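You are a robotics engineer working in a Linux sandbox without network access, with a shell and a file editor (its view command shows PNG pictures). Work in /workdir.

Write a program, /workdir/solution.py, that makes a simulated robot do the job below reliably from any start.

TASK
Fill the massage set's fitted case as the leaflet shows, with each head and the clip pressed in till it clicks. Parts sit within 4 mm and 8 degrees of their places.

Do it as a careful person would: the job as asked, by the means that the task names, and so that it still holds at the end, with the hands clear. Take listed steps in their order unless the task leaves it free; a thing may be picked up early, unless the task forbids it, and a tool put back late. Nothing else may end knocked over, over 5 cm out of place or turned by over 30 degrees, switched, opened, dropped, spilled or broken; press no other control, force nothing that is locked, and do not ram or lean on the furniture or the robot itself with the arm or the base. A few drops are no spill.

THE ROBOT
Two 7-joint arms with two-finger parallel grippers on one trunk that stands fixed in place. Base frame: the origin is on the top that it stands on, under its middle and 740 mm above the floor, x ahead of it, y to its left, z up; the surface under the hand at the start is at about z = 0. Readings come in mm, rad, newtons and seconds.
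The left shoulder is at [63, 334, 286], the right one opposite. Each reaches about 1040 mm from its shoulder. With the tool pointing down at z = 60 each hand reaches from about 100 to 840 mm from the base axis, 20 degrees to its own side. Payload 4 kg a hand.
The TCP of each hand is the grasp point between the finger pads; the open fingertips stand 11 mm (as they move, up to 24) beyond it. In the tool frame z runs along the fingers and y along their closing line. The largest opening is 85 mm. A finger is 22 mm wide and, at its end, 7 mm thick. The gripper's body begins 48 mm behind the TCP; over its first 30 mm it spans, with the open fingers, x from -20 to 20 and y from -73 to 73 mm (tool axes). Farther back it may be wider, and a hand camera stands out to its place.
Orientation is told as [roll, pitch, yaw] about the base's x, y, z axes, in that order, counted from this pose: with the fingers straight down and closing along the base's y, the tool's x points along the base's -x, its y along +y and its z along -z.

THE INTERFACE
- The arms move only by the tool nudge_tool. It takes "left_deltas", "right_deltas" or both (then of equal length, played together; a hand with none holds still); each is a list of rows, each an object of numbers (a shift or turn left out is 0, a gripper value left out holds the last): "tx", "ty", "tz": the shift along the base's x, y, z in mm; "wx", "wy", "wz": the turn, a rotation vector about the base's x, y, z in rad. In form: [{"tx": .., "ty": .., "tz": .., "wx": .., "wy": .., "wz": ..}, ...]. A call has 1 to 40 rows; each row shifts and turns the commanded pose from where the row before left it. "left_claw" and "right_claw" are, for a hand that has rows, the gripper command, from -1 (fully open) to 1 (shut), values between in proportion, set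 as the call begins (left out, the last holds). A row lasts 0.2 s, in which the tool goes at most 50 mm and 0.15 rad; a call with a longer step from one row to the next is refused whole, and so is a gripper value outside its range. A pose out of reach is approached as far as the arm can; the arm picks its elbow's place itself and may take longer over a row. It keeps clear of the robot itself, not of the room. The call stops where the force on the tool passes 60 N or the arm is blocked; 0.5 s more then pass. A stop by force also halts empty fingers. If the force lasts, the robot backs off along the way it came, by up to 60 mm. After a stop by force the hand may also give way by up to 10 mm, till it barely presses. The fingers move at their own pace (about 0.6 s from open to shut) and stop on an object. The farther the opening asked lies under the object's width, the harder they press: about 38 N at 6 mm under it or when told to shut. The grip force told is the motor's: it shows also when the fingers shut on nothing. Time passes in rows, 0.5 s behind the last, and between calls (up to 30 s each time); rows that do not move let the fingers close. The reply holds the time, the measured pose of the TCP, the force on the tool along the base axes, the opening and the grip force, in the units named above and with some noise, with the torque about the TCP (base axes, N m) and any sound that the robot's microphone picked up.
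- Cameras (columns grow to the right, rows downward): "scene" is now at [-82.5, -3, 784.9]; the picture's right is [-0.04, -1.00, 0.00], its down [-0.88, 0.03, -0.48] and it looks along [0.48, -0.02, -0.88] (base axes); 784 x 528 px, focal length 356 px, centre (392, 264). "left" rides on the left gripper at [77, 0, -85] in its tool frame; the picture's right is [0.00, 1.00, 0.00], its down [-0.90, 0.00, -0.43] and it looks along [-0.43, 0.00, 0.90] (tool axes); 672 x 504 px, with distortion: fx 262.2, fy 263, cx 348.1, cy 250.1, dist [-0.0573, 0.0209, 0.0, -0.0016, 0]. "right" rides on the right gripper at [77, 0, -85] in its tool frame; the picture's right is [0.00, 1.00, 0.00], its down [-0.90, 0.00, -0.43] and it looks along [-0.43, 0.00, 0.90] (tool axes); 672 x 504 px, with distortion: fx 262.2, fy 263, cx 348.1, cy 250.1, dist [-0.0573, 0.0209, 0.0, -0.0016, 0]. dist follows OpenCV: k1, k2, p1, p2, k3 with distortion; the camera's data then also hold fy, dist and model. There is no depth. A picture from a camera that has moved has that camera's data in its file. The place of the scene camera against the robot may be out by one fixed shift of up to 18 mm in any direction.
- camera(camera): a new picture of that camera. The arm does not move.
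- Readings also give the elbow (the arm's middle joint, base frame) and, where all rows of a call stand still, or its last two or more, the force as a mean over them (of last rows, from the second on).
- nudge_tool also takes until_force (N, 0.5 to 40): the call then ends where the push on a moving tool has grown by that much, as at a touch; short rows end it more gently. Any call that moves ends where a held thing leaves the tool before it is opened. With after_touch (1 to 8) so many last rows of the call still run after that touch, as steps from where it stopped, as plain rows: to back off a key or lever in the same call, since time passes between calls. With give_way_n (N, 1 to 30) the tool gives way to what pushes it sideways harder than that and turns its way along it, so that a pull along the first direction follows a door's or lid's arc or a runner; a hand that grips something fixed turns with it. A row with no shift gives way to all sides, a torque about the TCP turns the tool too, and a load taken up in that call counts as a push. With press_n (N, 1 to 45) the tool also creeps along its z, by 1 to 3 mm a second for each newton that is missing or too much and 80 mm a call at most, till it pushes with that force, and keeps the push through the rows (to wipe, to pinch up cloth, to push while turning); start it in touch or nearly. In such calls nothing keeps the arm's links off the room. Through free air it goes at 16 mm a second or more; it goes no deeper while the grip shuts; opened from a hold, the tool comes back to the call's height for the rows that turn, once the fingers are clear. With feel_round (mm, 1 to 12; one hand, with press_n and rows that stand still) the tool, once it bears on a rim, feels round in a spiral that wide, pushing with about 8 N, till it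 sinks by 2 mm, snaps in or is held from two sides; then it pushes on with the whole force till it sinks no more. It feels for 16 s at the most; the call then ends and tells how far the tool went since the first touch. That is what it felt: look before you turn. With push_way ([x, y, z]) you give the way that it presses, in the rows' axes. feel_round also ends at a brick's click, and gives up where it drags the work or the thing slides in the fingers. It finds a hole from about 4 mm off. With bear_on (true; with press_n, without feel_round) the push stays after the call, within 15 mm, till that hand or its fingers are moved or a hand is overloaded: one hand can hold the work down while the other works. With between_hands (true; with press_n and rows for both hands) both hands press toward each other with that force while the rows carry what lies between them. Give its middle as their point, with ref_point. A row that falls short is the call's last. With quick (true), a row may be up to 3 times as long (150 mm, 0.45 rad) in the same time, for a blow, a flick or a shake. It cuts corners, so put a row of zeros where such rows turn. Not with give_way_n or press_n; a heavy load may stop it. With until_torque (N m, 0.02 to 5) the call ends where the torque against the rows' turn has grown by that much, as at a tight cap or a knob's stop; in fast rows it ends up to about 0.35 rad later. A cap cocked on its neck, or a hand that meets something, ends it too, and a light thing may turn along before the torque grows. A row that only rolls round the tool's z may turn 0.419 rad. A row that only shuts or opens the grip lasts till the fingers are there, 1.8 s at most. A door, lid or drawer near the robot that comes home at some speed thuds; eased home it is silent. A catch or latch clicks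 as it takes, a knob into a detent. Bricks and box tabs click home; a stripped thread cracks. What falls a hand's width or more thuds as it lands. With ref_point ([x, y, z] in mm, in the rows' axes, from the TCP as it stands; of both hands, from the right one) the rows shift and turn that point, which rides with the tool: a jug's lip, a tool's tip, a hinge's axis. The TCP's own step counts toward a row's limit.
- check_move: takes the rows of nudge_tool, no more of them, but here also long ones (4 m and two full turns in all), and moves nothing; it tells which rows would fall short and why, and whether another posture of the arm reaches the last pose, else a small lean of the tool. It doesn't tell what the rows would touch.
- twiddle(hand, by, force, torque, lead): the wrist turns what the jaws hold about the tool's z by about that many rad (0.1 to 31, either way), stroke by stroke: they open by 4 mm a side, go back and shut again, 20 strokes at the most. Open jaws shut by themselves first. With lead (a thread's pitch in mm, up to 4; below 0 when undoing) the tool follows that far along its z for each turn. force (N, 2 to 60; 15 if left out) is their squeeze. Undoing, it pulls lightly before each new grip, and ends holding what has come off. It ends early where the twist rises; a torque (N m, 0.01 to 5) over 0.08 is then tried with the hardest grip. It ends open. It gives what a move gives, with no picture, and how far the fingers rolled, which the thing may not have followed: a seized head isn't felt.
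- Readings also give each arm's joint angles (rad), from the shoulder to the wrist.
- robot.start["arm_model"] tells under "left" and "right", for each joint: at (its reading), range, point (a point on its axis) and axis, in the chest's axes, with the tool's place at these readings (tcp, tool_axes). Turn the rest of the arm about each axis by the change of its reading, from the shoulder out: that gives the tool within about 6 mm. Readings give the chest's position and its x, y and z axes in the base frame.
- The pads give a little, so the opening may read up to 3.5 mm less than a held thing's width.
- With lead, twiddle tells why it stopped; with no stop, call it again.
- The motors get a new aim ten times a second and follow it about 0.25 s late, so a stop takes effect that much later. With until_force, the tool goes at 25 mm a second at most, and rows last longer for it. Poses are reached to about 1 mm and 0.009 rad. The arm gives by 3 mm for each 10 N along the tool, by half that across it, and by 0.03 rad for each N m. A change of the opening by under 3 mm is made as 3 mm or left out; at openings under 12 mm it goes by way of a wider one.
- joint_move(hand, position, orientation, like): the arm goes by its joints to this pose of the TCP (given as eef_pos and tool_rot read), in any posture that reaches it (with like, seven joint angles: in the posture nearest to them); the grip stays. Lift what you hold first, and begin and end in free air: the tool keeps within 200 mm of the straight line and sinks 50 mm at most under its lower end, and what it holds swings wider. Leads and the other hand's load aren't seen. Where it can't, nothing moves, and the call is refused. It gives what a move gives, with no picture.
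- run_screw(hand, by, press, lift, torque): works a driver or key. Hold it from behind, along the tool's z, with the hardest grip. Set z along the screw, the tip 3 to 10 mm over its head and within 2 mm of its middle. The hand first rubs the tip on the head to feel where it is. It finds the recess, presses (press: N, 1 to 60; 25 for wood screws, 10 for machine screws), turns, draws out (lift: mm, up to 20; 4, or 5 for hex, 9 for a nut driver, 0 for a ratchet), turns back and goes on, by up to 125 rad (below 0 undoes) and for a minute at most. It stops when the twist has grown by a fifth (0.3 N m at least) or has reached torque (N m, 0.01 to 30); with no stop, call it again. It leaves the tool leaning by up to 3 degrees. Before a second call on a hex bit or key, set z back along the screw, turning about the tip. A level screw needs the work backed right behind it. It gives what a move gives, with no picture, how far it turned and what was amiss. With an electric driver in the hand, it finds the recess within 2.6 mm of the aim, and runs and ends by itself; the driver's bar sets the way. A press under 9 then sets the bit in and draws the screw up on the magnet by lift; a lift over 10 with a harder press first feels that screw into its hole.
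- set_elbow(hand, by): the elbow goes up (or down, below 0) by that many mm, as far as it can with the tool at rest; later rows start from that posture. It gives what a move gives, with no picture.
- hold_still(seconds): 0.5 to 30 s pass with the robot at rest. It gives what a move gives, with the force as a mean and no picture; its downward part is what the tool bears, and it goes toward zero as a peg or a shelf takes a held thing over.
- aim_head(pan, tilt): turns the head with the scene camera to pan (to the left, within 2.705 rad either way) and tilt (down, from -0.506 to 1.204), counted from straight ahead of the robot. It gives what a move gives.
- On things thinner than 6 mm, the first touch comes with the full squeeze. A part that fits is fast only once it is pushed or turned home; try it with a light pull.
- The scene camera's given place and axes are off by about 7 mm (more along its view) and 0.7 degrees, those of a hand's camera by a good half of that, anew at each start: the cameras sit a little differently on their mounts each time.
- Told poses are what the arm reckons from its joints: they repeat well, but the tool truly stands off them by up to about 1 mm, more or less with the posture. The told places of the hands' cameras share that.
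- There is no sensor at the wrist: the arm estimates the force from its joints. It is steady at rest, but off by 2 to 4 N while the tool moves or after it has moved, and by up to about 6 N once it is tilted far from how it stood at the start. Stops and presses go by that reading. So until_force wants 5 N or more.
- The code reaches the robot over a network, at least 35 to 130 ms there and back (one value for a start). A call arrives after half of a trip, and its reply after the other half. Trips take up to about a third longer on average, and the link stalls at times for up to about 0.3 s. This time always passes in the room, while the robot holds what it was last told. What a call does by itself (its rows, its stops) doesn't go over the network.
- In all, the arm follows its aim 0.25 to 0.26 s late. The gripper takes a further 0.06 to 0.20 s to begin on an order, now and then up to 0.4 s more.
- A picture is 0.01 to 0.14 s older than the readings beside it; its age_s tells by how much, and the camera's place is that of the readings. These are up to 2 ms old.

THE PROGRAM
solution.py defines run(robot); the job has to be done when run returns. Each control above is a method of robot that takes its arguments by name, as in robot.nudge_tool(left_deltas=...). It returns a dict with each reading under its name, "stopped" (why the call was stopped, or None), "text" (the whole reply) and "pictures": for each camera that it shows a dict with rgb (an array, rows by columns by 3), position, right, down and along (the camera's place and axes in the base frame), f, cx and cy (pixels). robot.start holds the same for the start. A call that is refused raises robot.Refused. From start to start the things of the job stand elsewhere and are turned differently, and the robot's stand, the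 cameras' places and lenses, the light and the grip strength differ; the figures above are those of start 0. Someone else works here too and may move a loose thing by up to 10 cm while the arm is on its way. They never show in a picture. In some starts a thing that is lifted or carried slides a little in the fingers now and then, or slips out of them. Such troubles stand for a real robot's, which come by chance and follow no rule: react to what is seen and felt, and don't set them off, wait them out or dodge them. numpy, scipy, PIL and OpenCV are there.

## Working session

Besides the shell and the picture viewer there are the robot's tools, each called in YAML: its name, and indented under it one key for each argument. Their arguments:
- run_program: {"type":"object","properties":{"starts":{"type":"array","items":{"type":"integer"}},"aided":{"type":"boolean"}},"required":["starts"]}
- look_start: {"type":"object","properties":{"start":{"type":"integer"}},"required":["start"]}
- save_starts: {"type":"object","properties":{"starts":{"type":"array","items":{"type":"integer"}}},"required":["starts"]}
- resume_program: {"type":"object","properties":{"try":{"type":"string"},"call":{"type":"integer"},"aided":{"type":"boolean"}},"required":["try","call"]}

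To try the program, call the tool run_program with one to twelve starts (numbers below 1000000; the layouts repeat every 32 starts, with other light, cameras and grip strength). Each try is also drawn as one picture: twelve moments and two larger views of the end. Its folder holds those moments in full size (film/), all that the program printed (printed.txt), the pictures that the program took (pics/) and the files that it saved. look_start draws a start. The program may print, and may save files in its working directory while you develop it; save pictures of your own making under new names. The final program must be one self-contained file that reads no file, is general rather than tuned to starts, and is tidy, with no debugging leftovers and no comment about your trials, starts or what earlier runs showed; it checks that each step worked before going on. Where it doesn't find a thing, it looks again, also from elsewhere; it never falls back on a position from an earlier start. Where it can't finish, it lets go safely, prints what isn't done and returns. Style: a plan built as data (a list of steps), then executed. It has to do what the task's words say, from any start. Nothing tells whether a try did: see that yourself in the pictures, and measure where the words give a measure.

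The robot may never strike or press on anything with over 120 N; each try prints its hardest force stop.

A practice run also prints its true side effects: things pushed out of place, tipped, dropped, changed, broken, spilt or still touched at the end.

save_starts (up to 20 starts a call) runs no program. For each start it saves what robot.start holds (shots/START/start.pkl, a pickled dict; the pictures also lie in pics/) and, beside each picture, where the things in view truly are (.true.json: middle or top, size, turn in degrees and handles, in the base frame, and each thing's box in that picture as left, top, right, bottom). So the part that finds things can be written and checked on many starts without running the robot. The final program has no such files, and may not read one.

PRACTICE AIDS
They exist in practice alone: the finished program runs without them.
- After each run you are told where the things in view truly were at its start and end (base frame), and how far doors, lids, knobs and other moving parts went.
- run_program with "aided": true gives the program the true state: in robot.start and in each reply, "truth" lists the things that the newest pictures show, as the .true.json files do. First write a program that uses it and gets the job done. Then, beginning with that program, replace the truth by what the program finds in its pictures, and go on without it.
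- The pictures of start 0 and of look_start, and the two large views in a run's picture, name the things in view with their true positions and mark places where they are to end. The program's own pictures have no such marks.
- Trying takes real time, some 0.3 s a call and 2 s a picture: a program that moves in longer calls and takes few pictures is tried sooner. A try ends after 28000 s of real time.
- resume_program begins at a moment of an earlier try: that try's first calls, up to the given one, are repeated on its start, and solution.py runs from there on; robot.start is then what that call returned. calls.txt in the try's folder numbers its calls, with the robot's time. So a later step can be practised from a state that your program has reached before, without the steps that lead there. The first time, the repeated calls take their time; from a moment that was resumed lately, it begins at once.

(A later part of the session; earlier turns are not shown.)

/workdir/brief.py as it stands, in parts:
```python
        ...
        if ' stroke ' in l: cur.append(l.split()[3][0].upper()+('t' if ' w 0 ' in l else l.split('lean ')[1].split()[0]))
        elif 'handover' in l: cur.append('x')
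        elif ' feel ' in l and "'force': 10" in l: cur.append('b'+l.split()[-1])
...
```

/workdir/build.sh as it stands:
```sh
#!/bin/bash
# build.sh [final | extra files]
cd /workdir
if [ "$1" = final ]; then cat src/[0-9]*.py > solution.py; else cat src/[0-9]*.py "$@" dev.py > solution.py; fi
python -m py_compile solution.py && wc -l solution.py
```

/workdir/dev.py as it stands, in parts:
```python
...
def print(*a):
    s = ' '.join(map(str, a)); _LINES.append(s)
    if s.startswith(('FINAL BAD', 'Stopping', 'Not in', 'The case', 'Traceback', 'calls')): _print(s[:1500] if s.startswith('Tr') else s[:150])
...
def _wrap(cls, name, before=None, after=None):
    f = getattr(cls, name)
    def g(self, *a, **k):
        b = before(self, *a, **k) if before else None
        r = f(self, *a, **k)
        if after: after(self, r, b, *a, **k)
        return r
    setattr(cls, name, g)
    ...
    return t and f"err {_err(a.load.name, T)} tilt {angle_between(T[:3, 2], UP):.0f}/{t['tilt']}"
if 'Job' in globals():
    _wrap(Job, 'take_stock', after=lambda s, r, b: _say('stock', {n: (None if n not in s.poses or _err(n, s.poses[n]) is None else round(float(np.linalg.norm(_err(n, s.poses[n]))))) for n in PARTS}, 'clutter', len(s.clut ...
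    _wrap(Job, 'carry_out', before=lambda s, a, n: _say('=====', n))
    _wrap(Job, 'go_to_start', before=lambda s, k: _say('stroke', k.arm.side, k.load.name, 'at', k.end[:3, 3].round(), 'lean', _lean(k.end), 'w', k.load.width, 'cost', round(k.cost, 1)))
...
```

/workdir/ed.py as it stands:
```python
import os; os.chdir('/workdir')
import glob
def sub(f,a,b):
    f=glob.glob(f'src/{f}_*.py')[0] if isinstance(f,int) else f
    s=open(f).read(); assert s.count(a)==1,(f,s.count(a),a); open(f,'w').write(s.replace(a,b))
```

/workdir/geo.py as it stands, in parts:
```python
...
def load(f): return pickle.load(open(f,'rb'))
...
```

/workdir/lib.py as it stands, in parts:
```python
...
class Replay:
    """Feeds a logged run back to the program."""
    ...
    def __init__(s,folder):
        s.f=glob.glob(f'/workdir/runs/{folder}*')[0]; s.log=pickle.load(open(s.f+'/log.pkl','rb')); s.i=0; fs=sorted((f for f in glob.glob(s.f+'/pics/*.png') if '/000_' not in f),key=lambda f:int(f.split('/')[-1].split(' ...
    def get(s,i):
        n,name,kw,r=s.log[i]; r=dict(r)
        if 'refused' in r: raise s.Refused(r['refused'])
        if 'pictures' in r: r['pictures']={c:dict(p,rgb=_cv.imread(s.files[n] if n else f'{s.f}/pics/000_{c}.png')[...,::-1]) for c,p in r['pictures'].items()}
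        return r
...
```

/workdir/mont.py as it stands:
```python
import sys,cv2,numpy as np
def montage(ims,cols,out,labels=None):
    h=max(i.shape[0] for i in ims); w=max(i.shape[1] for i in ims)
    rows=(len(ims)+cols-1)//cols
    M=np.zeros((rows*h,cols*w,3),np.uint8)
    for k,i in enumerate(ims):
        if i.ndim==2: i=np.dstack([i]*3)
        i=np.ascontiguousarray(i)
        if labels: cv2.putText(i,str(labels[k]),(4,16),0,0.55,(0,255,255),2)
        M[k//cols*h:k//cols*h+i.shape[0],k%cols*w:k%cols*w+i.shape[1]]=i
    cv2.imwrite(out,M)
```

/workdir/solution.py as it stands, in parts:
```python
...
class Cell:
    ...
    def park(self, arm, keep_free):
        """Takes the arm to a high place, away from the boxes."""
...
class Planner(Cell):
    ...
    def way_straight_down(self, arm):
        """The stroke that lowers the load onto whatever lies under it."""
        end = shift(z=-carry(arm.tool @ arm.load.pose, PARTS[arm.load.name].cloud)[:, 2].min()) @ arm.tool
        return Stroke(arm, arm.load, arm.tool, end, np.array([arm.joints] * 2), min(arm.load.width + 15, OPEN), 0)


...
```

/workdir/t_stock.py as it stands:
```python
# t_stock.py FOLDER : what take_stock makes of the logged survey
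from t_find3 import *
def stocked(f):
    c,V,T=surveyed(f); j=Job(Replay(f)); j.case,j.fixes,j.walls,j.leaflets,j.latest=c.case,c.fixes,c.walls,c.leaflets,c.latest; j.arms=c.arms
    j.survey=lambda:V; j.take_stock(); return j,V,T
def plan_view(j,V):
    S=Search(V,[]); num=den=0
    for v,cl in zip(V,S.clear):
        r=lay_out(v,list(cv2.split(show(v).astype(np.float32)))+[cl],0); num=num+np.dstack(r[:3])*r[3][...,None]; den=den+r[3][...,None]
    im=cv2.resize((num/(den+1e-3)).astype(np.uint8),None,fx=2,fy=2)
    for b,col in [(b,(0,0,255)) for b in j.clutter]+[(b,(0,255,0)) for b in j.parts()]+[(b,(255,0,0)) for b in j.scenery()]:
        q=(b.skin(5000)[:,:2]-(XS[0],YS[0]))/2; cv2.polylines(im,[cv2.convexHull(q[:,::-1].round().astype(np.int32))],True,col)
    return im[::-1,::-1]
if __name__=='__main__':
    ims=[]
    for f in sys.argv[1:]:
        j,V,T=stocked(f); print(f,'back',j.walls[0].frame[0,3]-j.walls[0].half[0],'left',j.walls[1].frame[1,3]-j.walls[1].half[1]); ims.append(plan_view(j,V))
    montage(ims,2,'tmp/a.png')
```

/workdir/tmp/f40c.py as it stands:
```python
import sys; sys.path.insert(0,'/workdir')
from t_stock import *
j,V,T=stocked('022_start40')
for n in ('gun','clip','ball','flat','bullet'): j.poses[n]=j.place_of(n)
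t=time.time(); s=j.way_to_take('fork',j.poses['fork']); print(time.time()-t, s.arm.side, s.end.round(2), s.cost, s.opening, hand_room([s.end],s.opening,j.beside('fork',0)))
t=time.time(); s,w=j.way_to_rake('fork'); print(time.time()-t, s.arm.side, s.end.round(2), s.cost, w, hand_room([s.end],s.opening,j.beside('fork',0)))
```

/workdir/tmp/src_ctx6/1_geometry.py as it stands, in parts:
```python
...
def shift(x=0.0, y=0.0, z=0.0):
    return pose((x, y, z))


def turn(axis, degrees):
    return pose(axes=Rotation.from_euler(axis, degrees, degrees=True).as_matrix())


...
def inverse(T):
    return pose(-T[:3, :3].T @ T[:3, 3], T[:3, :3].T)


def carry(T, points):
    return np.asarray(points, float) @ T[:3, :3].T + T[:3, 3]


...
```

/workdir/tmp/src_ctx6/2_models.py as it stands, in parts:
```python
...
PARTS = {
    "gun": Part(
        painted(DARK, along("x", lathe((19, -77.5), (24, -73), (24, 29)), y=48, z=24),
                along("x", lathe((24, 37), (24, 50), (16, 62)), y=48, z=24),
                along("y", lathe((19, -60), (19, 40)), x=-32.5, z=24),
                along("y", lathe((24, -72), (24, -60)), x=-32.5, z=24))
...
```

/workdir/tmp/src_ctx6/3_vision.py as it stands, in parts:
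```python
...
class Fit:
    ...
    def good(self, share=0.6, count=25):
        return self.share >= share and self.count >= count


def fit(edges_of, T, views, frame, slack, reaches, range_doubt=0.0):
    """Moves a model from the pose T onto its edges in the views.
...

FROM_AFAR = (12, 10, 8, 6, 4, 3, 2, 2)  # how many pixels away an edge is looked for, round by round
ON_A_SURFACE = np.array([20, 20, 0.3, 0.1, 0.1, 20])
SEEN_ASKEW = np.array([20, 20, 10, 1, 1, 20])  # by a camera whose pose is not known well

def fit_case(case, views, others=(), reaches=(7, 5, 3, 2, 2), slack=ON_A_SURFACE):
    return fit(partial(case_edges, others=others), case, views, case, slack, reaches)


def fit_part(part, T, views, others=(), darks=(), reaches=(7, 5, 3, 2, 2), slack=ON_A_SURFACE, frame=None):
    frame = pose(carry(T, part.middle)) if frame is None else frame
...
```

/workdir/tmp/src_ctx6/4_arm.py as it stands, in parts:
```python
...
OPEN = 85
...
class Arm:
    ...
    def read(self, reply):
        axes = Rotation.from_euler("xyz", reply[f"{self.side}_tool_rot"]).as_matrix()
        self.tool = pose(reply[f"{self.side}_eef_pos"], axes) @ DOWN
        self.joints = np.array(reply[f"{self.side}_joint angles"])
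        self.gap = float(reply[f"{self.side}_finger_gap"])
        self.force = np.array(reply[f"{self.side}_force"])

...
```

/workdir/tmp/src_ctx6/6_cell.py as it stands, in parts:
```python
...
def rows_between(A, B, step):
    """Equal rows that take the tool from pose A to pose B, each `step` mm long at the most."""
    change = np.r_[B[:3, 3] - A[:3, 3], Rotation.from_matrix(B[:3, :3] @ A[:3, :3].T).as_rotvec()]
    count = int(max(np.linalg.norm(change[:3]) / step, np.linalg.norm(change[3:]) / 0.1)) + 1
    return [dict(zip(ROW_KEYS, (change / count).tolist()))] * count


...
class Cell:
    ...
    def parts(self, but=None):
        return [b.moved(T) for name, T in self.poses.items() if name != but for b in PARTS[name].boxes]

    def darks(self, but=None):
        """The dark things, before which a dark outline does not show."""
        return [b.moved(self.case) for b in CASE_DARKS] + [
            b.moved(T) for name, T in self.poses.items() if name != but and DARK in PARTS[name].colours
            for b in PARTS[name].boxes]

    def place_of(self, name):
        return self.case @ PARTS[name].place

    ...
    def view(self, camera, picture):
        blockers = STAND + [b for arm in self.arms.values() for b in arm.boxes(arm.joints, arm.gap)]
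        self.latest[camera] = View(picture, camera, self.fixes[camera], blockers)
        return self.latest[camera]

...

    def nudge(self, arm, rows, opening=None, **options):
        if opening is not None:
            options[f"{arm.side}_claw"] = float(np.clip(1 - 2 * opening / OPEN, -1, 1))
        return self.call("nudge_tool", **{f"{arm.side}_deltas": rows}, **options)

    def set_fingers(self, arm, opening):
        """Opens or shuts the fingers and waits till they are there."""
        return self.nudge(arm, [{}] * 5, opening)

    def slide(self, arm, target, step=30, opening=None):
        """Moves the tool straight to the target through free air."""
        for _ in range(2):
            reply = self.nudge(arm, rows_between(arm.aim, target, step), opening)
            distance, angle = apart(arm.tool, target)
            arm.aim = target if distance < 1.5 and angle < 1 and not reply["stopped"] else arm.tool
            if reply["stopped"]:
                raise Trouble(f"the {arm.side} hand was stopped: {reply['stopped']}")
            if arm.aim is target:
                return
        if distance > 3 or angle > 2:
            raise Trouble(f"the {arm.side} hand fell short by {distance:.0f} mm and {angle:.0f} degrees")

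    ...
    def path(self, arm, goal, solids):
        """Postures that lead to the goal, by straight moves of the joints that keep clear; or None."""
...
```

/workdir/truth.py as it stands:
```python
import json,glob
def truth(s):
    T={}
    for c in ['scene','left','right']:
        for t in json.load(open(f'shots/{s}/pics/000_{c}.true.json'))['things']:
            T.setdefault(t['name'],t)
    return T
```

View /workdir/tmp/a.png

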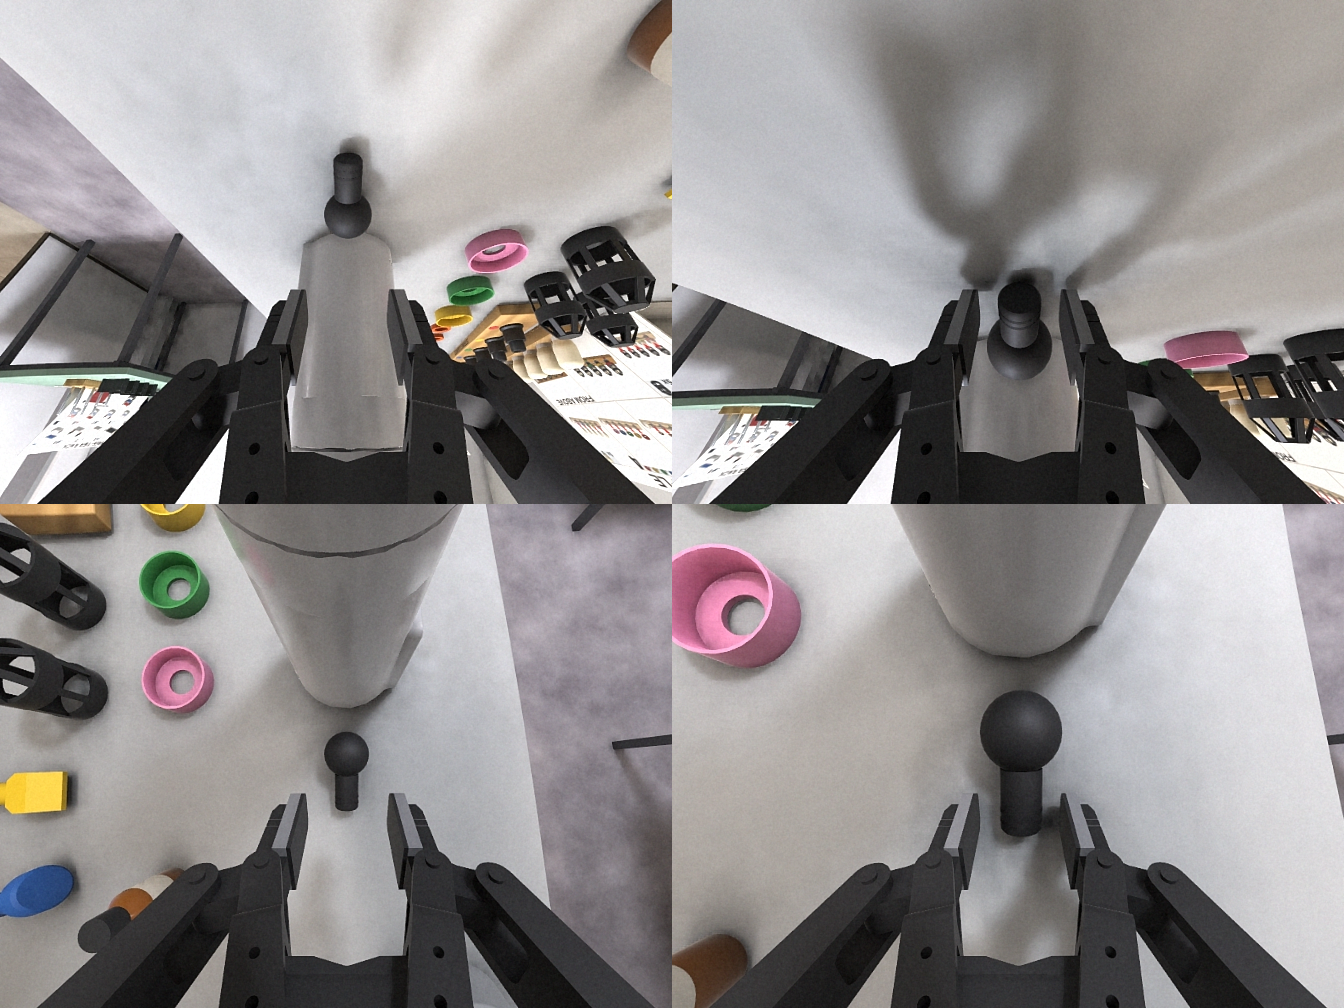

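```bash
cd /workdir && cat > tmp/b72.py <<'E'
import sys; sys.path.insert(0,'/workdir')
from t_stock import *
j,V,T=stocked('024_start72')
R=Replay('024_start72')
for n in ('gun','clip'): j.poses[n]=j.place_of(n)
for i in range(150,162):
    r=R.get(i) if 'refused' not in R.log[i][3] else {}
    if 'left_eef_pos' in r:
        for a in j.arms.values(): a.read(r)
    if i in (158,161):
        v=j.view('right',r['pictures']['right'])
        f=fit_part(PARTS['ball'],j.poses['ball'],[v],j.parts(but='ball'),j.darks(but='ball'),reaches=(9,7,5,3,2,2)); print(i,f.total,f.count)
E
python tmp/b72.py
```

```text
158 51 51
161 0 0
```

```bash
cd /workdir && python - <<'E'
from ed import sub
sub(8,'''        if not found.good(share, 15):
            self.failed.append(stroke)
''','''        if found.total < 20:  # too little of its outline could show; the grip will tell
            return self.poses[name]
        if not found.good(share, 15):
            self.failed.append(stroke)
''')
E
./build.sh drops.py
```

```text
2103 solution.py
```

run_program:
  starts: [65,67,70,75]
  aided: true

```text
start 65: the program ran to its end; ended at 1384 s after 686 calls; force stops 0; side effects: none; picture: runs/025_start65/film.png
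truly, at the start (base frame, mm): fitted case middle [370.0, 70.0, 15.0], turned -90.0 degrees; display massage gun middle [566.0, 426.0, 24.0], turned 125.0 degrees; battery pack middle [347.0, 408.0, 18.0], turned 177.0 degrees; charger middle [195.0, -405.0, 32.0], turned -170.0 degrees; oil bottle middle [587.0, -310.0, 38.0], turned -146.0 degrees; ball head middle [427.0, -271.0, 16.0], turned -74.0 degrees; flat head middle [286.0, -222.0, 15.0], turned -42.0 degrees; bullet head middle [463.0, -180.0, 12.0], turned -36.0 degrees; fork head middle [323.0, -397.0, 10.0], turned -124.0 degrees; cushion head middle [500.0, -352.0, 18.0], turned -54.0 degrees; wedge head middle [98.0, -146.0, 11.0], turned 48.0 degrees; dome head middle [156.0, -4.0, 14.0], turned -116.0 degrees; holding clip middle [115.0, 160.0, 10.0], turned -109.0 degrees; bulb cage middle [365.0, -475.0, 38.0], turned -90.0 degrees; bulb cage middle [365.0, -565.0, 38.0], turned -90.0 degrees; bulb cage middle [465.0, -620.0, 38.0], turned -90.0 degrees
truly, at the end (base frame, mm): fitted case middle [370.0, 70.0, 15.0], turned -90.0 degrees; display massage gun middle [342.0, 150.0, 36.0], turned -90.0 degrees; battery pack middle [321.0, 30.0, 30.0], turned 90.0 degrees; charger middle [292.0, -54.0, 44.0], turned -90.0 degrees; oil bottle middle [366.0, -56.0, 50.0], turned -131.0 degrees; ball head middle [452.0, 223.0, 45.0], turned -101.0 degrees; flat head middle [452.0, 172.0, 38.0], turned -9.0 degrees; bullet head middle [452.0, 120.0, 46.0], turned -179.0 degrees; fork head middle [452.0, 70.0, 45.0], turned 90.0 degrees; cushion head middle [452.0, 19.0, 41.0], turned -180.0 degrees; wedge head middle [452.0, -32.0, 45.0], turned 90.0 degrees; dome head middle [429.0, 129.0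, 42.0], turned -8.0 degrees; holding clip middle [325.0, 182.0, 39.0], turned 90.0 degrees; leaflet middle [650.0, 18.0, 133.0], turned -90.0 degrees; bulb cage middle [365.0, -475.0, 38.0], turned -90.0 degrees
Not in the case: dome.
FINAL BAD ['dome'] gun 0.7/0/0 clip 0.1/0/0 ball 0.0/0/0 flat 0.0/1/0 bullet 1.0/1/0 fork 0.0/0/0 cushion 0.0/1/0 wedge 0.0/0/0 dome 213.3/81/0 batter
calls 686 clock 1383.1 real 839 cpu 217

start 67: the program ran to its end; ended at 2526 s after 1225 calls; force stops 0; side effects: none; picture: runs/025_start67/film.png
truly, at the start (base frame, mm): fitted case middle [382.0, 188.0, 15.0], turned -95.0 degrees; display massage gun middle [239.0, 510.0, 24.0], turned 30.0 degrees; battery pack middle [487.0, 612.0, 18.0], turned -55.0 degrees; charger middle [103.0, -249.0, 32.0], turned 73.0 degrees; oil bottle middle [308.0, -198.0, 38.0], turned -51.0 degrees; ball head middle [299.0, -77.0, 16.0], turned 140.0 degrees; flat head middle [212.0, 173.0, 15.0], turned 83.0 degrees; bullet head middle [205.0, -239.0, 12.0], turned 20.0 degrees; fork head middle [475.0, -158.0, 10.0], turned -114.0 degrees; cushion head middle [577.0, -177.0, 18.0], turned -7.0 degrees; wedge head middle [612.0, -255.0, 11.0], turned 151.0 degrees; dome head middle [324.0, -269.0, 14.0], turned -160.0 degrees; holding clip middle [425.0, 435.0, 10.0], turned -6.0 degrees; leaflet middle [640.0, 173.0, 133.0], turned -92.0 degrees; bulb cage middle [365.0, -375.0, 38.0], turned -90.0 degrees
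truly, at the end (base frame, mm): fitted case middle [382.0, 188.0, 15.0], turned -95.0 degrees; display massage gun middle [360.0, 268.0, 36.0], turned -94.0 degrees; battery pack middle [296.0, -85.0, 18.0], turned 90.0 degrees; charger middle [292.0, 69.0, 44.0], turned -95.0 degrees; oil bottle middle [367.0, 63.0, 50.0], turned -77.0 degrees; ball head middle [339.0, 153.0, 28.0], turned 80.0 degrees; flat head middle [472.0, 283.0, 38.0], turned 89.0 degrees; bullet head middle [467.0, 232.0, 46.0], turned 97.0 degrees; fork head middle [463.0, 181.0, 45.0], turned -95.0 degrees; cushion head middle [459.0, 130.0, 41.0], turned -176.0 degrees; wedge head middle [455.0, 80.0, 45.0], turned 86.0 degrees; dome head middle [451.0, 29.0, 38.0], turned 142.0 degrees; holding clip middle [346.0, 303.0, 39.0], turned 85.0 degrees; leaflet middle [640.0, 173.0, 133.0], turned -92.0 degrees; bulb cage middle [365.0, -465.0, 38.0], turned -90.0 degrees; bulb cage middle [365.0, -375.0, 38.0], turned -90.0 degrees
Not in the case: ball, battery.
FINAL BAD ['ball', 'battery'] gun 3.1/0/1 clip 1.1/0/0 ball 227.7/78/0 flat 0.8/1/0 bullet 1.2/1/0 fork 0.7/0/0 cushion 0.2/0/0 wedge 0.8/1/1 dome 1.0
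calls 1225 clock 2525.1 real 1435 cpu 386

start 70: the program ran to its end; ended at 1993 s after 948 calls; force stops 0; side effects: none; picture: runs/025_start70/film.png
truly, at the start (base frame, mm): fitted case middle [350.0, 237.0, 15.0], turned -87.0 degrees; display massage gun middle [189.0, 611.0, 24.0], turned 127.0 degrees; battery pack middle [517.0, 533.0, 18.0], turned -92.0 degrees; charger middle [475.0, -146.0, 32.0], turned -139.0 degrees; oil bottle middle [316.0, -244.0, 38.0], turned -123.0 degrees; ball head middle [139.0, -102.0, 16.0], turned -175.0 degrees; flat head middle [369.0, -117.0, 15.0], turned 162.0 degrees; bullet head middle [260.0, -129.0, 12.0], turned 140.0 degrees; fork head middle [436.0, -27.0, 10.0], turned 144.0 degrees; cushion head middle [547.0, -223.0, 18.0], turned 111.0 degrees; wedge head middle [300.0, -32.0, 11.0], turned 41.0 degrees; dome head middle [241.0, -219.0, 14.0], turned -24.0 degrees; holding clip middle [100.0, 223.0, 10.0], turned -89.0 degrees; leaflet middle [586.0, 220.0, 133.0], turned -90.0 degrees; bulb cage middle [315.0, -325.0, 38.0], turned -90.0 degrees; bulb cage middle [315.0, -415.0, 38.0], turned -90.0 degrees
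truly, at the end (base frame, mm): fitted case middle [350.0, 237.0, 15.0], turned -87.0 degrees; display massage gun middle [317.0, 315.0, 36.0], turned -87.0 degrees; battery pack middle [366.0, 359.0, 77.0], turned -89.0 degrees; charger middle [276.0, 108.0, 44.0], turned 92.0 degrees; oil bottle middle [351.0, 111.0, 50.0], turned -6.0 degrees; ball head middle [425.0, 394.0, 45.0], turned -58.0 degrees; flat head middle [427.0, 342.0, 38.0], turned -80.0 degrees; bullet head middle [429.0, 292.0, 46.0], turned -66.0 degrees; fork head middle [432.0, 241.0, 45.0], turned -87.0 degrees; cushion head middle [434.0, 189.0, 41.0], turned -125.0 degrees; wedge head middle [436.0, 139.0, 45.0], turned 93.0 degrees; dome head middle [439.0, 88.0, 38.0], turned 37.0 degrees; holding clip middle [300.0, 347.0, 39.0], turned 93.0 degrees; leaflet middle [586.0, 220.0, 133.0], turned -90.0 degrees; bulb cage middle [315.0, -325.0, 38.0], turned -90.0 degrees; pink shade middle [215.0, -325.0, 9.0], turned -90.0 degrees
Not in the case: battery.
FINAL BAD ['battery'] gun 1.4/0/0 clip 0.9/0/0 ball 1.1/1/0 flat 1.2/1/0 bullet 0.3/1/0 fork 0.3/0/0 cushion 1.5/1/0 wedge 1.3/1/0 dome 1.1/1/0 batter
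calls 948 clock 1992.4 real 1271 cpu 408

start 75: the program ran to its end; ended at 2045 s after 990 calls; force stops 0; side effects: none; picture: runs/025_start75/film.png
truly, at the start (base frame, mm): fitted case middle [353.0, 106.0, 15.0], turned -91.0 degrees; display massage gun middle [280.0, 468.0, 24.0], turned 40.0 degrees; battery pack middle [432.0, 467.0, 18.0], turned 175.0 degrees; charger middle [370.0, -351.0, 32.0], turned -70.0 degrees; oil bottle middle [270.0, -255.0, 38.0], turned 34.0 degrees; ball head middle [89.0, -230.0, 16.0], turned 0.0 degrees; flat head middle [303.0, -149.0, 15.0], turned -65.0 degrees; bullet head middle [571.0, -133.0, 12.0], turned 96.0 degrees; fork head middle [449.0, -147.0, 10.0], turned -74.0 degrees; cushion head middle [440.0, -232.0, 18.0], turned -91.0 degrees; wedge head middle [189.0, -251.0, 11.0], turned 1.0 degrees; dome head middle [158.0, -60.0, 14.0], turned 59.0 degrees; holding clip middle [448.0, 352.0, 10.0], turned -16.0 degrees; leaflet middle [628.0, 218.0, 133.0], turned -90.0 degrees; bulb cage middle [365.0, -425.0, 38.0], turned -90.0 degrees; bulb cage middle [365.0, -515.0, 38.0], turned -90.0 degrees
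truly, at the end (base frame, mm): fitted case middle [352.0, 103.0, 15.0], turned -91.0 degrees; display massage gun middle [325.0, 181.0, 36.0], turned -90.0 degrees; battery pack middle [302.0, 63.0, 30.0], turned 89.0 degrees; charger middle [321.0, -10.0, 60.0], turned -77.0 degrees; oil bottle middle [147.0, -9.0, 38.0], turned 148.0 degrees; ball head middle [438.0, 254.0, 45.0], turned -91.0 degrees; flat head middle [436.0, 204.0, 38.0], turned 32.0 degrees; bullet head middle [435.0, 152.0, 46.0], turned 144.0 degrees; fork head middle [434.0, 102.0, 45.0], turned 89.0 degrees; cushion head middle [433.0, 50.0, 41.0], turned 179.0 degrees; wedge head middle [432.0, 0.0, 45.0], turned 89.0 degrees; holding clip middle [309.0, 216.0, 39.0], turned 89.0 degrees
Not in the case: charger, bottle.
FINAL BAD ['battery', 'charger', 'bottle'] gun 3.2/0/1 clip 0.1/0/0 ball 1.4/1/0 flat 0.5/1/0 bullet 0.6/0/0 fork 0.4/1/0 cushion 0.6/0/0 wedge 0.5/0/
calls 990 clock 2044.4 real 1291 cpu 427
```

```bash
cd /workdir && for s in 65 67 70 75; do echo "== $s"; grep -n "DROPPED\|found\|^[a-z]*: \|DEAD" runs/025_start$s/dbg.txt | sed -e "s/{'name'.*'centre'//" -e "s/'size': \[[^]]*\], //" -e "s/the commanded pose.*//" | cut -c1-150; done
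```

```text
== 65
25:DROPPED clip at [108.  24.] -> [88. 34. 38.] tilt 90
26:clip: the clip slipped out of the fingers
29:[98 244s]  found [0.6 0.6 2.1] : [403.0, -18.0, 38.0], 'yaw': -128.0, 'tilt': 90, 'foot_top_z': [28.0, 48.0]}
48:DROPPED ball at [132. -49.] -> [122. -55.  44.] tilt 78
49:ball: the ball slipped out of the fingers
52:[161 358s]  found [-0.1  1.1  1.7] : [314.0, -52.0, 44.0], 'yaw': -119.0, 'tilt': 78, 'foot_top_z': [15.0, 73.0]}
74:flat: the left hand was stopped: stopped in row 3 (left hand): the held thing left the tool; 
75:flat: the flat slipped out of the fingers
78:[222 479s]  found [-0.8  0.3  1.2] : [324.0, -150.0, 15.0], 'yaw': -144.0, 'tilt': 78, 'foot_top_z': [-12.0, 42.0]}
113:DROPPED fork at [  63. -110.] -> [ 160. -164.   10.] tilt 94
114:fork: the fork slipped out of the fingers
118:[333 699s]  found [-2.2  0.1  0.2] : [205.0, -90.0, 10.0], 'yaw': -102.0, 'tilt': 94, 'foot_top_z': [-3.0, 22.0]}
157:DROPPED wedge at [-108.  121.] -> [-120.  171.   18.] tilt 74
158:wedge: the wedge slipped out of the fingers
160:[439 906s]  found [ 0.  -0.6 -0.8] : [541.0, 190.0, 18.0], 'yaw': -144.0, 'tilt': 74, 'foot_top_z': [-10.0, 46.0]}
167:   REFUSED 451 joint_move it found no way there; nothing moved
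171:wedge: the wedge is not where it was
174:[475 984s]  found [-0.9 -0.4 -1.1] : [183.0, 84.0, 16.0], 'yaw': 89.0, 'tilt': 79, 'foot_top_z': [-7.0, 39.0]}
195:DROPPED dome at [-82.  27.] -> [-59.  59.  42.] tilt 81
196:dome: the dome slipped out of the fingers
199:[544 1108s]  found [ 0.1 -1.7  1.6] : [429.0, 129.0, 42.0], 'yaw': -8.0, 'tilt': 81, 'foot_top_z': [17.0, 67.0]}
200:dome: the dome can't be taken from where it seems to lie
202:[555 1132s]  found [ 0.  -1.7  1.2] : [429.0, 129.0, 42.0], 'yaw': -8.0, 'tilt': 81, 'foot_top_z': [17.0, 67.0]}
203:DEAD: there is no way on for the dome
222:charger: there is no free way for the left arm
228:charger: the left arm did not get through: stopped (left hand): the held thing left the tool; 
229:charger: the charger slipped out of the fingers
232:[612 1250s]  found [-0.3 -1.5 -1.5] : [417.0, -169.0, 15.0], 'yaw': 168.0, 'tilt': 90, 'foot_top_z': [0.0, 29.0]}
== 67
24:DROPPED clip at [146. 114.] -> [129. 111.  34.] tilt 63
25:clip: the clip slipped out of the fingers
28:[102 234s]  found [-0.4  0.8 -0. ] : [482.0, 50.0, 34.0], 'yaw': -19.0, 'tilt': 63, 'foot_top_z': [-1.0, 69.0]}
46:DROPPED ball at [ 45. -58.] -> [ 38. -43.  28.] tilt 78
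47:ball: the ball slipped out of the fingers
50:DEAD: the ball is not in sight
59:flat: the right arm did not get through: stopped (right hand): the held thing left the tool; 
60:flat: the flat slipped out of the fingers
64:[251 622s]  found [ 0.3 -1.2 -0.3] : [233.0, -55.0, 15.0], 'yaw': 97.0, 'tilt': 78, 'foot_top_z': [-8.0, 39.0]}
84:DROPPED bullet at [-48. -65.] -> [-34. -52.  40.] tilt 90
85:bullet: the bullet slipped out of the fingers
87:[315 740s]  found [-0.1 -0.   2.1] : [332.0, 226.0, 40.0], 'yaw': -64.0, 'tilt': 90, 'foot_top_z': [27.0, 53.0]}
106:DROPPED fork at [-113. -110.] -> [   8. -268.   10.] tilt 94
107:fork: the fork slipped out of the fingers
110:[385 876s]  found [0.4 0.3 1.4] : [114.0, 202.0, 10.0], 'yaw': -126.0, 'tilt': 94, 'foot_top_z': [-3.0, 22.0]}
122:fork: the fork stays on the rim
134:DROPPED cushion at [-76. -20.] -> [-73.  -6.  65.] tilt 124
135:cushion: the cushion slipped out of the fingers
138:[463 1023s]  found [-24.6   3.  -13.5] : [382.0, 261.0, 65.0], 'yaw': -165.0, 'tilt': 124, 'foot_top_z': [32.0, 98.0]}
148:cushion: the cushion is not where it was
151:[497 1102s]  found [ 0.3 -0.4  2.1] : [322.0, -58.0, 18.0], 'yaw': 88.0, 'tilt': 90, 'foot_top_z': [0.0, 36.0]}
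171:DROPPED wedge at [163. -27.] -> [212.  19.  16.] tilt 79
172:wedge: the wedge slipped out of the fingers
175:[562 1221s]  found [0.  0.  1.7] : [383.0, -25.0, 16.0], 'yaw': 2.0, 'tilt': 79, 'foot_top_z': [-7.0, 39.0]}
205:dome: the left arm did not get through: stopped (left hand): the held thing left the tool; 
206:dome: the dome slipped out of the fingers
208:[650 1408s]  found [-0.5 -1.1  1.9] : [324.0, -170.0, 13.0], 'yaw': -116.0, 'tilt': 81, 'foot_top_z': [-11.0, 38.0]}
226:DROPPED battery at [135. -53.] -> [134. -52.  46.] tilt 0
227:battery: the battery slipped out of the fingers
229:[727 1564s]  found [-0.5  0.7 -0.1] : [319.0, 58.0, 46.0], 'yaw': -55.0, 'tilt': 0, 'foot_top_z': [28.0, 63.0]}
236:battery: the battery met something on its way in
240:battery: the battery met something on its way in
250:battery: the battery met something on its way in
254:battery: the battery met something on its way in
264:battery: the battery met something on its way in
268:battery: the battery met something on its way in
278:battery: the battery met something on its way in
282:battery: the battery met something on its way in
292:battery: the battery met something on its way in
296:battery: the battery met something on its way in
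306:battery: the battery met something on its way in
310:battery: the battery met something on its way in
320:battery: the battery met something on its way in
324:battery: the battery met something on its way in
325:DEAD: the battery did not go in
335:DROPPED charger at [ 56. -97.] -> [ 64. -58.  48.] tilt 84
336:charger: the charger slipped out of the fingers
338:[961 1989s]  found [-11.    7.9   0.8] : [319.0, 129.0, 48.0], 'yaw': 103.0, 'tilt': 84, 'foot_top_z': [28.0, 67.0]}
343:charger: the left hand got no proper grip on the charger
349:charger: the charger is not where it was
352:[994 2060s]  found [ -7.5 -11.8   0.6] : [317.0, 130.0, 48.0], 'yaw': 101.0, 'tilt': 79, 'foot_top_z': [28.0, 68.0]}
358:charger: the right hand got no proper grip on the charger
362:charger: the right hand got no proper grip on the charger
367:charger: the left hand got no proper grip on the charger
372:charger: the left hand got no proper grip on the charger
378:charger: the right hand got no proper grip on the charger
381:charger: the charger is not where it was
384:[1063 2217s]  found [-18.9  -1.9   1.9] : [312.0, 122.0, 43.0], 'yaw': 96.0, 'tilt': 90, 'foot_top_z': [28.0, 57.0]}
396:charger: the left hand fell short by 3 mm and 0 degrees
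401:charger: the charger stays on the rim
406:charger: the charger stays on the rim
411:charger: the charger is not where it was
414:[1150 2388s]  found [ 0.3 -3.  -2.3] : [226.0, -42.0, 15.0], 'yaw': 58.0, 'tilt': 90, 'foot_top_z': [0.0, 29.0]}
== 70
8:DROPPED gun at [117. -72.] -> [101. -23.  52.] tilt 1
9:gun: the gun slipped out of the fingers
11:[61 179s]  found [-1.2  0.4  3.1] : [331.0, 136.0, 52.0], 'yaw': 122.0, 'tilt': 1, 'foot_top_z': [26.0, 78.0]}
44:ball: the right hand was stopped: stopped in row 3 (right hand): the held thing left the tool; 
45:ball: the ball slipped out of the fingers
48:[168 384s]  found [-0.1  0.1  0.4] : [46.0, -66.0, 16.0], 'yaw': 95.0, 'tilt': 78, 'foot_top_z': [-13.0, 45.0]}
54:DROPPED ball at [ -7. -15.] -> [ 31. -37.  35.] tilt 107
55:ball: the ball slipped out of the fingers
57:[219 508s]  found [-1.1 -0.   2.5] : [314.0, 205.0, 35.0], 'yaw': 169.0, 'tilt': 107, 'foot_top_z': [4.0, 67.0]}
62:   REFUSED 231 joint_move it found no way there; nothing moved
77:DROPPED flat at [116. -23.] -> [155. -37.  43.] tilt 78
78:flat: the flat slipped out of the fingers
81:[283 644s]  found [0.  1.  2.6] : [320.0, 81.0, 43.0], 'yaw': -124.0, 'tilt': 78, 'foot_top_z': [19.0, 68.0]}
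100:DROPPED bullet at [ 86. -47.] -> [103. -65.  40.] tilt 90
101:bullet: the bullet slipped out of the fingers
104:[344 761s]  found [0.1 1.9 2.7] : [289.0, 132.0, 40.0], 'yaw': -138.0, 'tilt': 90, 'foot_top_z': [24.0, 56.0]}
110:   REFUSED 356 joint_move it found no way there; nothing moved
126:DROPPED fork at [28. 93.] -> [111.  77.  37.] tilt 92
127:fork: the fork slipped out of the fingers
130:[417 890s]  found [-1.3  0.5  2.7] : [432.0, 131.0, 37.0], 'yaw': -167.0, 'tilt': 92, 'foot_top_z': [26.0, 49.0]}
136:   REFUSED 430 joint_move it found no way there; nothing moved
148:cushion: the cushion is not where it was
150:[475 986s]  found [1.6 0.9 1.2] : [595.0, -275.0, 16.0], 'yaw': -116.0, 'tilt': 77, 'foot_top_z': [-15.0, 47.0]}
168:   REFUSED 520 joint_move it found no way there; nothing moved
182:DROPPED dome at [-49. -66.] -> [ 30. -84.  36.] tilt 134
183:dome: the dome slipped out of the fingers
185:[579 1171s]  found [-1.5  0.1  2.7] : [267.0, 204.0, 36.0], 'yaw': 86.0, 'tilt': 134, 'foot_top_z': [4.0, 68.0]}
203:DROPPED battery at [-109.   18.] -> [-120.   22.   77.] tilt 11
204:battery: the battery slipped out of the fingers
206:[679 1384s]  found [336.1 385.3 -57. ] : [366.0, 359.0, 77.0], 'yaw': -89.0, 'tilt': 11, 'foot_top_z': [51.0, 104.0]}
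207:battery: the battery can't be taken from where it seems to lie
209:[735 1541s]  found [342.1 378.2 -59.2] : [366.0, 359.0, 77.0], 'yaw': -89.0, 'tilt': 11, 'foot_top_z': [51.0, 104.0]}
210:DEAD: there is no way on for the battery
217:DROPPED charger at [  1. -51.] -> [  2. -52.  60.] tilt 0
218:charger: the charger slipped out of the fingers
221:[761 1612s]  found [-8.1 -5.6 -6.9] : [298.0, 233.0, 60.0], 'yaw': -143.0, 'tilt': 0, 'foot_top_z': [28.0, 92.0]}
236:charger: the charger is not in its pocket
239:[818 1738s]  found [-0.4  1.3  0.9] : [278.0, 116.0, 38.0], 'yaw': -87.0, 'tilt': 84, 'foot_top_z': [12.0, 64.0]}
259:DROPPED bottle at [120.   6.] -> [134. -25.  49.] tilt 58
260:bottle: the bottle slipped out of the fingers
262:[886 1870s]  found [-1.7  0.8  1.9] : [331.0, 103.0, 49.0], 'yaw': -97.0, 'tilt': 58, 'foot_top_z': [10.0, 88.0]}
== 75
7:DROPPED gun at [   9. -120.] -> [  40. -118.   51.] tilt 19
8:gun: the gun slipped out of the fingers
10:[60 169s]  found [-1.  -0.6  0.6] : [234.0, 68.0, 51.0], 'yaw': 52.0, 'tilt': 19, 'foot_top_z': [-6.0, 108.0]}
33:DROPPED clip at [145.  47.] -> [163.  76.  40.] tilt 89
34:clip: the clip slipped out of the fingers
37:[132 321s]  found [0.3 0.8 1.1] : [425.0, -59.0, 40.0], 'yaw': -14.0, 'tilt': 89, 'foot_top_z': [28.0, 51.0]}
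76:DROPPED flat at [ 77. -26.] -> [ 55. -91.  36.] tilt 107
77:flat: the flat slipped out of the fingers
79:[236 534s]  found [-0.4 -0.2  0.8] : [261.0, 53.0, 36.0], 'yaw': 160.0, 'tilt': 107, 'foot_top_z': [4.0, 68.0]}
99:bullet: the bullet is not where it was
101:[291 639s]  found [0.9 0.2 2.4] : [601.0, -91.0, 12.0], 'yaw': 171.0, 'tilt': 90, 'foot_top_z': [-5.0, 28.0]}
105:DROPPED bullet at [153. -98.] -> [142. -75.  36.] tilt 61
106:bullet: the bullet slipped out of the fingers
108:[315 681s]  found [ 0.7 -0.4  2.3] : [275.0, -35.0, 36.0], 'yaw': 164.0, 'tilt': 61, 'foot_top_z': [5.0, 68.0]}
126:DROPPED fork at [ 65. -86.] -> [ 56. -85.  37.] tilt 94
127:fork: the fork slipped out of the fingers
129:[365 784s]  found [0.7 0.5 2.1] : [267.0, 52.0, 37.0], 'yaw': -125.0, 'tilt': 94, 'foot_top_z': [24.0, 51.0]}
186:DROPPED dome at [-74. 108.] -> [-111.  137.   14.] tilt 81
187:dome: the dome slipped out of the fingers
189:[505 1044s]  found [ 0.6 -0.2  1.6] : [492.0, 214.0, 14.0], 'yaw': -13.0, 'tilt': 81, 'foot_top_z': [-11.0, 38.0]}
190:dome: the dome can't be taken from where it seems to lie
192:[516 1068s]  found [ 0.2 -0.6  1.7] : [492.0, 214.0, 14.0], 'yaw': -13.0, 'tilt': 81, 'foot_top_z': [-11.0, 38.0]}
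195:dome: the dome has been pushed out of its corner
198:[536 1128s]  found [-0.3 -0.3  2.6] : [489.0, 256.0, 13.0], 'yaw': 7.0, 'tilt': 81, 'foot_top_z': [-11.0, 38.0]}
203:   REFUSED 548 joint_move it found no way there; nothing moved
223:DROPPED battery at [-189.   67.] -> [-268.  -13.   18.] tilt 180
224:battery: the battery slipped out of the fingers
226:[616 1282s]  found [-1.5 -0.1 -2.5] : [346.0, 374.0, 18.0], 'yaw': -110.0, 'tilt': 180, 'foot_top_z': [0.0, 35.0]}
247:DROPPED charger at [117. -29.] -> [116. -29.  60.] tilt 0
248:charger: the charger slipped out of the fingers
250:[711 1524s]  found [ 28.7 281.9 -31.6] : [321.0, -10.0, 60.0], 'yaw': -77.0, 'tilt': 0, 'foot_top_z': [28.0, 92.0]}
251:charger: the charger can't be taken from where it seems to lie
253:[744 1640s]  found [-51.7 286.8 -38.4] : [321.0, -10.0, 60.0], 'yaw': -77.0, 'tilt': 0, 'foot_top_z': [28.0, 92.0]}
254:DEAD: there is no way on for the charger
260:DROPPED bottle at [170. -90.] -> [170. -89.  66.] tilt 0
261:bottle: the bottle slipped out of the fingers
264:[782 1744s]  found [ 0.4 -0.2  3. ] : [260.0, -62.0, 66.0], 'yaw': 36.0, 'tilt': 0, 'foot_top_z': [28.0, 103.0]}
272:bottle: the bottle met something on its way in
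277:bottle: the bottle met something on its way in
282:bottle: the bottle met something on its way in
294:bottle: the bottle met something on its way in
299:bottle: the bottle met something on its way in
304:bottle: the bottle met something on its way in
315:bottle: the bottle met something on its way in
320:bottle: the bottle met something on its way in
325:bottle: the bottle met something on its way in
336:bottle: the bottle met something on its way in
341:bottle: the bottle met something on its way in
346:bottle: the bottle met something on its way in
357:bottle: the bottle met something on its way in
362:bottle: the bottle met something on its way in
367:bottle: the bottle met something on its way in
379:bottle: the bottle met something on its way in
380:DEAD: the bottle did not go in
```

```bash
cd /workdir && cat > tmp/slips.py <<'E'
import sys,re,glob,pickle; sys.path.insert(0,'/workdir')
from lib import *
n=0;runs=0;on=0
for f in sorted(glob.glob('runs/01[6-9]_*')+glob.glob('runs/02*_*')):
    try: L=open(f+'/dbg.txt').read().split('\n')
    except: continue
    runs+=1
    log=pickle.load(open(f+'/log.pkl','rb')); case=None
    for _,_,_,r in log:
        for t in r.get('truth',None) or []:
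            if t['name']=='fitted case': case=t
        if case: break
    if not case: continue
    C=shift(*case['centre'][:2])@turn('z',case['yaw'])
    for i,l in enumerate(L):
        if 'slipped out' in l and 'DROPPED' not in L[i-1]:
            prev=[x for x in L[:i] if ' stroke ' in x or 'handover' in x][-1]
            nxt=[x for x in L[i:i+8] if ' found ' in x]
            m=nxt and re.search(r"'centre': \[([^]]*)\]",nxt[0])
            p=carry(inverse(C),eval(m.group(1))).round() if m else None
            over=p is not None and abs(p[0])<200 and abs(p[1])<125; n+=1; on+=over
            print(f[5:],l.split(':')[0],'|',re.sub(r' at.*| \[.*','',prev.split('] ',1)[1]),'|','lift' if 'in row' in L[i-1] else 'travel' if 'get through' in L[i-1] else '?',p,'ON CASE' if over else '')
print(runs,'runs',n,'slips',on,'on case')
E
python tmp/slips.py
```

```text
017_start1 gun | stroke left gun | travel [-256.  181.   24.] 
018_start10 charger | stroke right charger | travel [-161.  176.   32.] 
018_start12 gun | stroke left gun | lift [-410. -105.   24.] 
018_start14 cushion | handover | travel [-108.  195.   16.] 
018_start2 gun | stroke left gun | lift [-325. -122.   24.] 
018_start2 bottle | stroke left bottle | travel [ 464. -142.   38.] 
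018_start2 bottle | stroke left bottle | travel [296. -20.  38.] 
019_start13 the ball slipped out of the fingers | handover | ? None 
019_start13 cushion | stroke right cushion | travel [181. 149.  16.] 
020_start45 cushion | handover | travel [407. -80.  16.] 
020_start48 dome | handover | travel [385. -22.  14.] 
022_start34 wedge | stroke left wedge | lift [ 351. -199.   11.] 
022_start40 clip | stroke right clip | travel [-11. -76.  40.] ON CASE
022_start41 cushion | handover | travel [219.  79.  18.] 
022_start41 bottle | stroke left bottle | travel [427. -14.  38.] 
023_start40 clip | stroke right clip | travel [ -48. -319.   27.] 
023_start40 clip | stroke right clip | travel [131.   0.  38.] ON CASE
023_start40 ball | stroke right ball | lift [ 421. -245.   16.] 
023_start40 bullet | handover | travel [371. -38.  12.] 
023_start42 flat | stroke left flat | lift [-120.  177.   15.] 
023_start42 charger | stroke right charger | travel [-197.  417.   32.] 
023_start44 clip | handover | travel [-130. -302.   10.] 
023_start44 flat | handover | travel [306. 150.  15.] 
024_start46 fork | stroke right fork | travel [ 45. 181.  33.] 
024_start49 wedge | handover | travel [-176.  256.   16.] 
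024_start49 bottle | stroke left bottle | travel [111. 200.  16.] 
025_start65 flat | stroke left flat | lift [220. -46.  15.] 
025_start65 charger | stroke left charger | travel [239.  47.  15.] 
025_start67 flat | handover | travel [ 255. -127.   15.] 
025_start67 dome | handover | travel [362. -27.  13.] 
025_start70 ball | stroke right ball | lift [ 287. -319.   16.] 
52 runs 31 slips 2 on case
```

```bash
cd /workdir && python - <<'E'
from ed import sub
sub(8,'''or self.way_straight_down(arm))
''','''or self.way_straight_down(arm))
                elif arm.tool[2, 3] < CLEAR:
                    self.park(arm, [])
''')
sub(8,'''TOLERANCE = 4
MOVES_PER_STEP = 30
''','''TOLERANCE = 4
CLEAR = 200  # the height from which on a hand is out of the way
MOVES_PER_STEP = 30
''')
E
./build.sh final; cat > tmp/unused.py <<'E'
import ast,re,collections
src=open('/workdir/solution.py').read(); t=ast.parse(src)
cnt=collections.Counter(re.findall(r'[A-Za-z_]\w*',src))
for n in ast.walk(t):
    if isinstance(n,(ast.FunctionDef,ast.ClassDef)) and cnt[n.name]<2: print('unused def',n.name)
    if isinstance(n,(ast.Import,ast.ImportFrom)):
        for a in n.names:
            if cnt[a.asname or a.name]<2: print('unused import',a.name)
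    if isinstance(n,ast.FunctionDef):
        loads={x.id for x in ast.walk(n) if isinstance(x,ast.Name) and isinstance(x.ctx,ast.Load)}
        for a in n.args.args:
            if a.arg not in loads and a.arg!='self': print('unused arg',n.name,a.arg)
        for x in ast.walk(n):
            if isinstance(x,ast.Name) and isinstance(x.ctx,ast.Store) and x.id not in loads and x.id!='_': print('unused var',n.name,x.id)
    if isinstance(n,ast.Attribute) and isinstance(n.ctx,ast.Store) and not re.search(r'\.'+n.attr+r'\b(?! *(=[^=]|, self\.\w+ =))',src): print('unused attr',n.attr)
for n in t.body:
    if isinstance(n,ast.Assign):
        for x in ast.walk(n):
            if isinstance(x,ast.Name) and isinstance(x.ctx,ast.Store) and cnt[x.id]<2: print('unused const',x.id)
# default args never passed
defs={n.name:n for n in ast.walk(t) if isinstance(n,ast.FunctionDef)}
for name,n in defs.items():
    args=[a.arg for a in n.args.args if a.arg!='self']; nd=len(n.args.defaults)
    calls=[c for c in ast.walk(t) if isinstance(c,ast.Call) and (getattr(c.func,'attr',None)==name or getattr(c.func,'id',None)==name)]
    for k in range(len(args)-nd,len(args)):
        if not any(len(c.args)>k or any(kw.arg==args[k] for kw in c.keywords) for c in calls): print('default never overridden',name,args[k])
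print(max(map(len,src.split('\n'))))
E
python tmp/unused.py; grep -n "\.force\b" solution.py; grep -n -B1 -A1 "^# -----" solution.py | head -60
```

```text
1983 solution.py
unused def __post_init__
unused attr force
default never overridden sheet_edges others
default never overridden part_edges others
default never overridden part_edges darks
default never overridden fit_case reaches
default never overridden fit_part slack
default never overridden fit_part frame
default never overridden slide opening
118
682:        self.force = np.array(reply[f"{self.side}_force"])
38-
39:# ---------------------------------------------------------------------------- geometry
40-
--
159-
160:# ---------------------------------------------------------------------------- the things
161-
--
349-
350:# ---------------------------------------------------------------------------- pictures
351-
--
616-
617:# ---------------------------------------------------------------------------- the arms
618-
--
762-
763:# ---------------------------------------------------------------------------- finding things
764-
--
1004-
1005:# ---------------------------------------------------------------------------- moving about
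1006-
--
1312-
1313:# ---------------------------------------------------------------------------- ways to take and to put
1314-
--
1560-
1561:# ---------------------------------------------------------------------------- the job
1562-
```

```bash
cd /workdir && python - <<'E'
from ed import sub
sub(4,'''        self.force = np.array(reply[f"{self.side}_force"])
''','')
sub(6,'''    def nudge(self, arm, rows, opening=None, **options):
        if opening is not None:
            options[f"{arm.side}_claw"] = float(np.clip(1 - 2 * opening / OPEN, -1, 1))
        return''','''    def nudge(self, arm, rows, **options):
        return''')
sub(6,'''        return self.nudge(arm, [{}] * 5, opening)
''','''        self.nudge(arm, [{}] * 5, **{f"{arm.side}_claw": float(np.clip(1 - 2 * opening / OPEN, -1, 1))})
''')
sub(6,'def slide(self, arm, target, step=30, opening=None):','def slide(self, arm, target, step=30):')
sub(6,'rows_between(arm.aim, target, step), opening)','rows_between(arm.aim, target, step))')
sub(3,'''def fit_case(case, views, others=(), reaches=(7, 5, 3, 2, 2), slack=ON_A_SURFACE):
    return fit(partial(case_edges, others=others), case, views, case, slack, reaches)


def fit_part(part, T, views, others=(), darks=(), reaches=(7, 5, 3, 2, 2), slack''','''def fit_case(case, views, others=(), slack=ON_A_SURFACE):
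    return fit(partial(case_edges, others=others), case, views, case, slack, FROM_NEARBY)


def fit_part(part, T, views, others=(), darks=(), reaches=FROM_NEARBY, slack''')
sub(3,'''FROM_AFAR = (12, 10, 8, 6, 4, 3, 2, 2)  # how many pixels away an edge is looked for, round by round
''','''# How many pixels away an edge is looked for, round by round.
FROM_AFAR, FROM_NEARBY = (12, 10, 8, 6, 4, 3, 2, 2), (7, 5, 3, 2, 2)
''')
sub('dev.py',"if 'Job' in globals():\n","if 'Job' in globals():\n    _wrap(Arm, 'read', after=lambda s, r, b, rep: setattr(s, 'force', np.array(rep[s.side + '_force'])))\n")
E
grep -n "set_fingers(" src/*.py | grep -v "^\S*\s*self.set_fingers\|def "; ./build.sh; python tmp/f40c.py | head -3
```

```text
2078 solution.py
1.191096544265747 left [[  0.47  -0.88  -0.02 596.08]
 [ -0.87  -0.47   0.14  34.62]
 [ -0.13  -0.04  -0.99  22.73]
```

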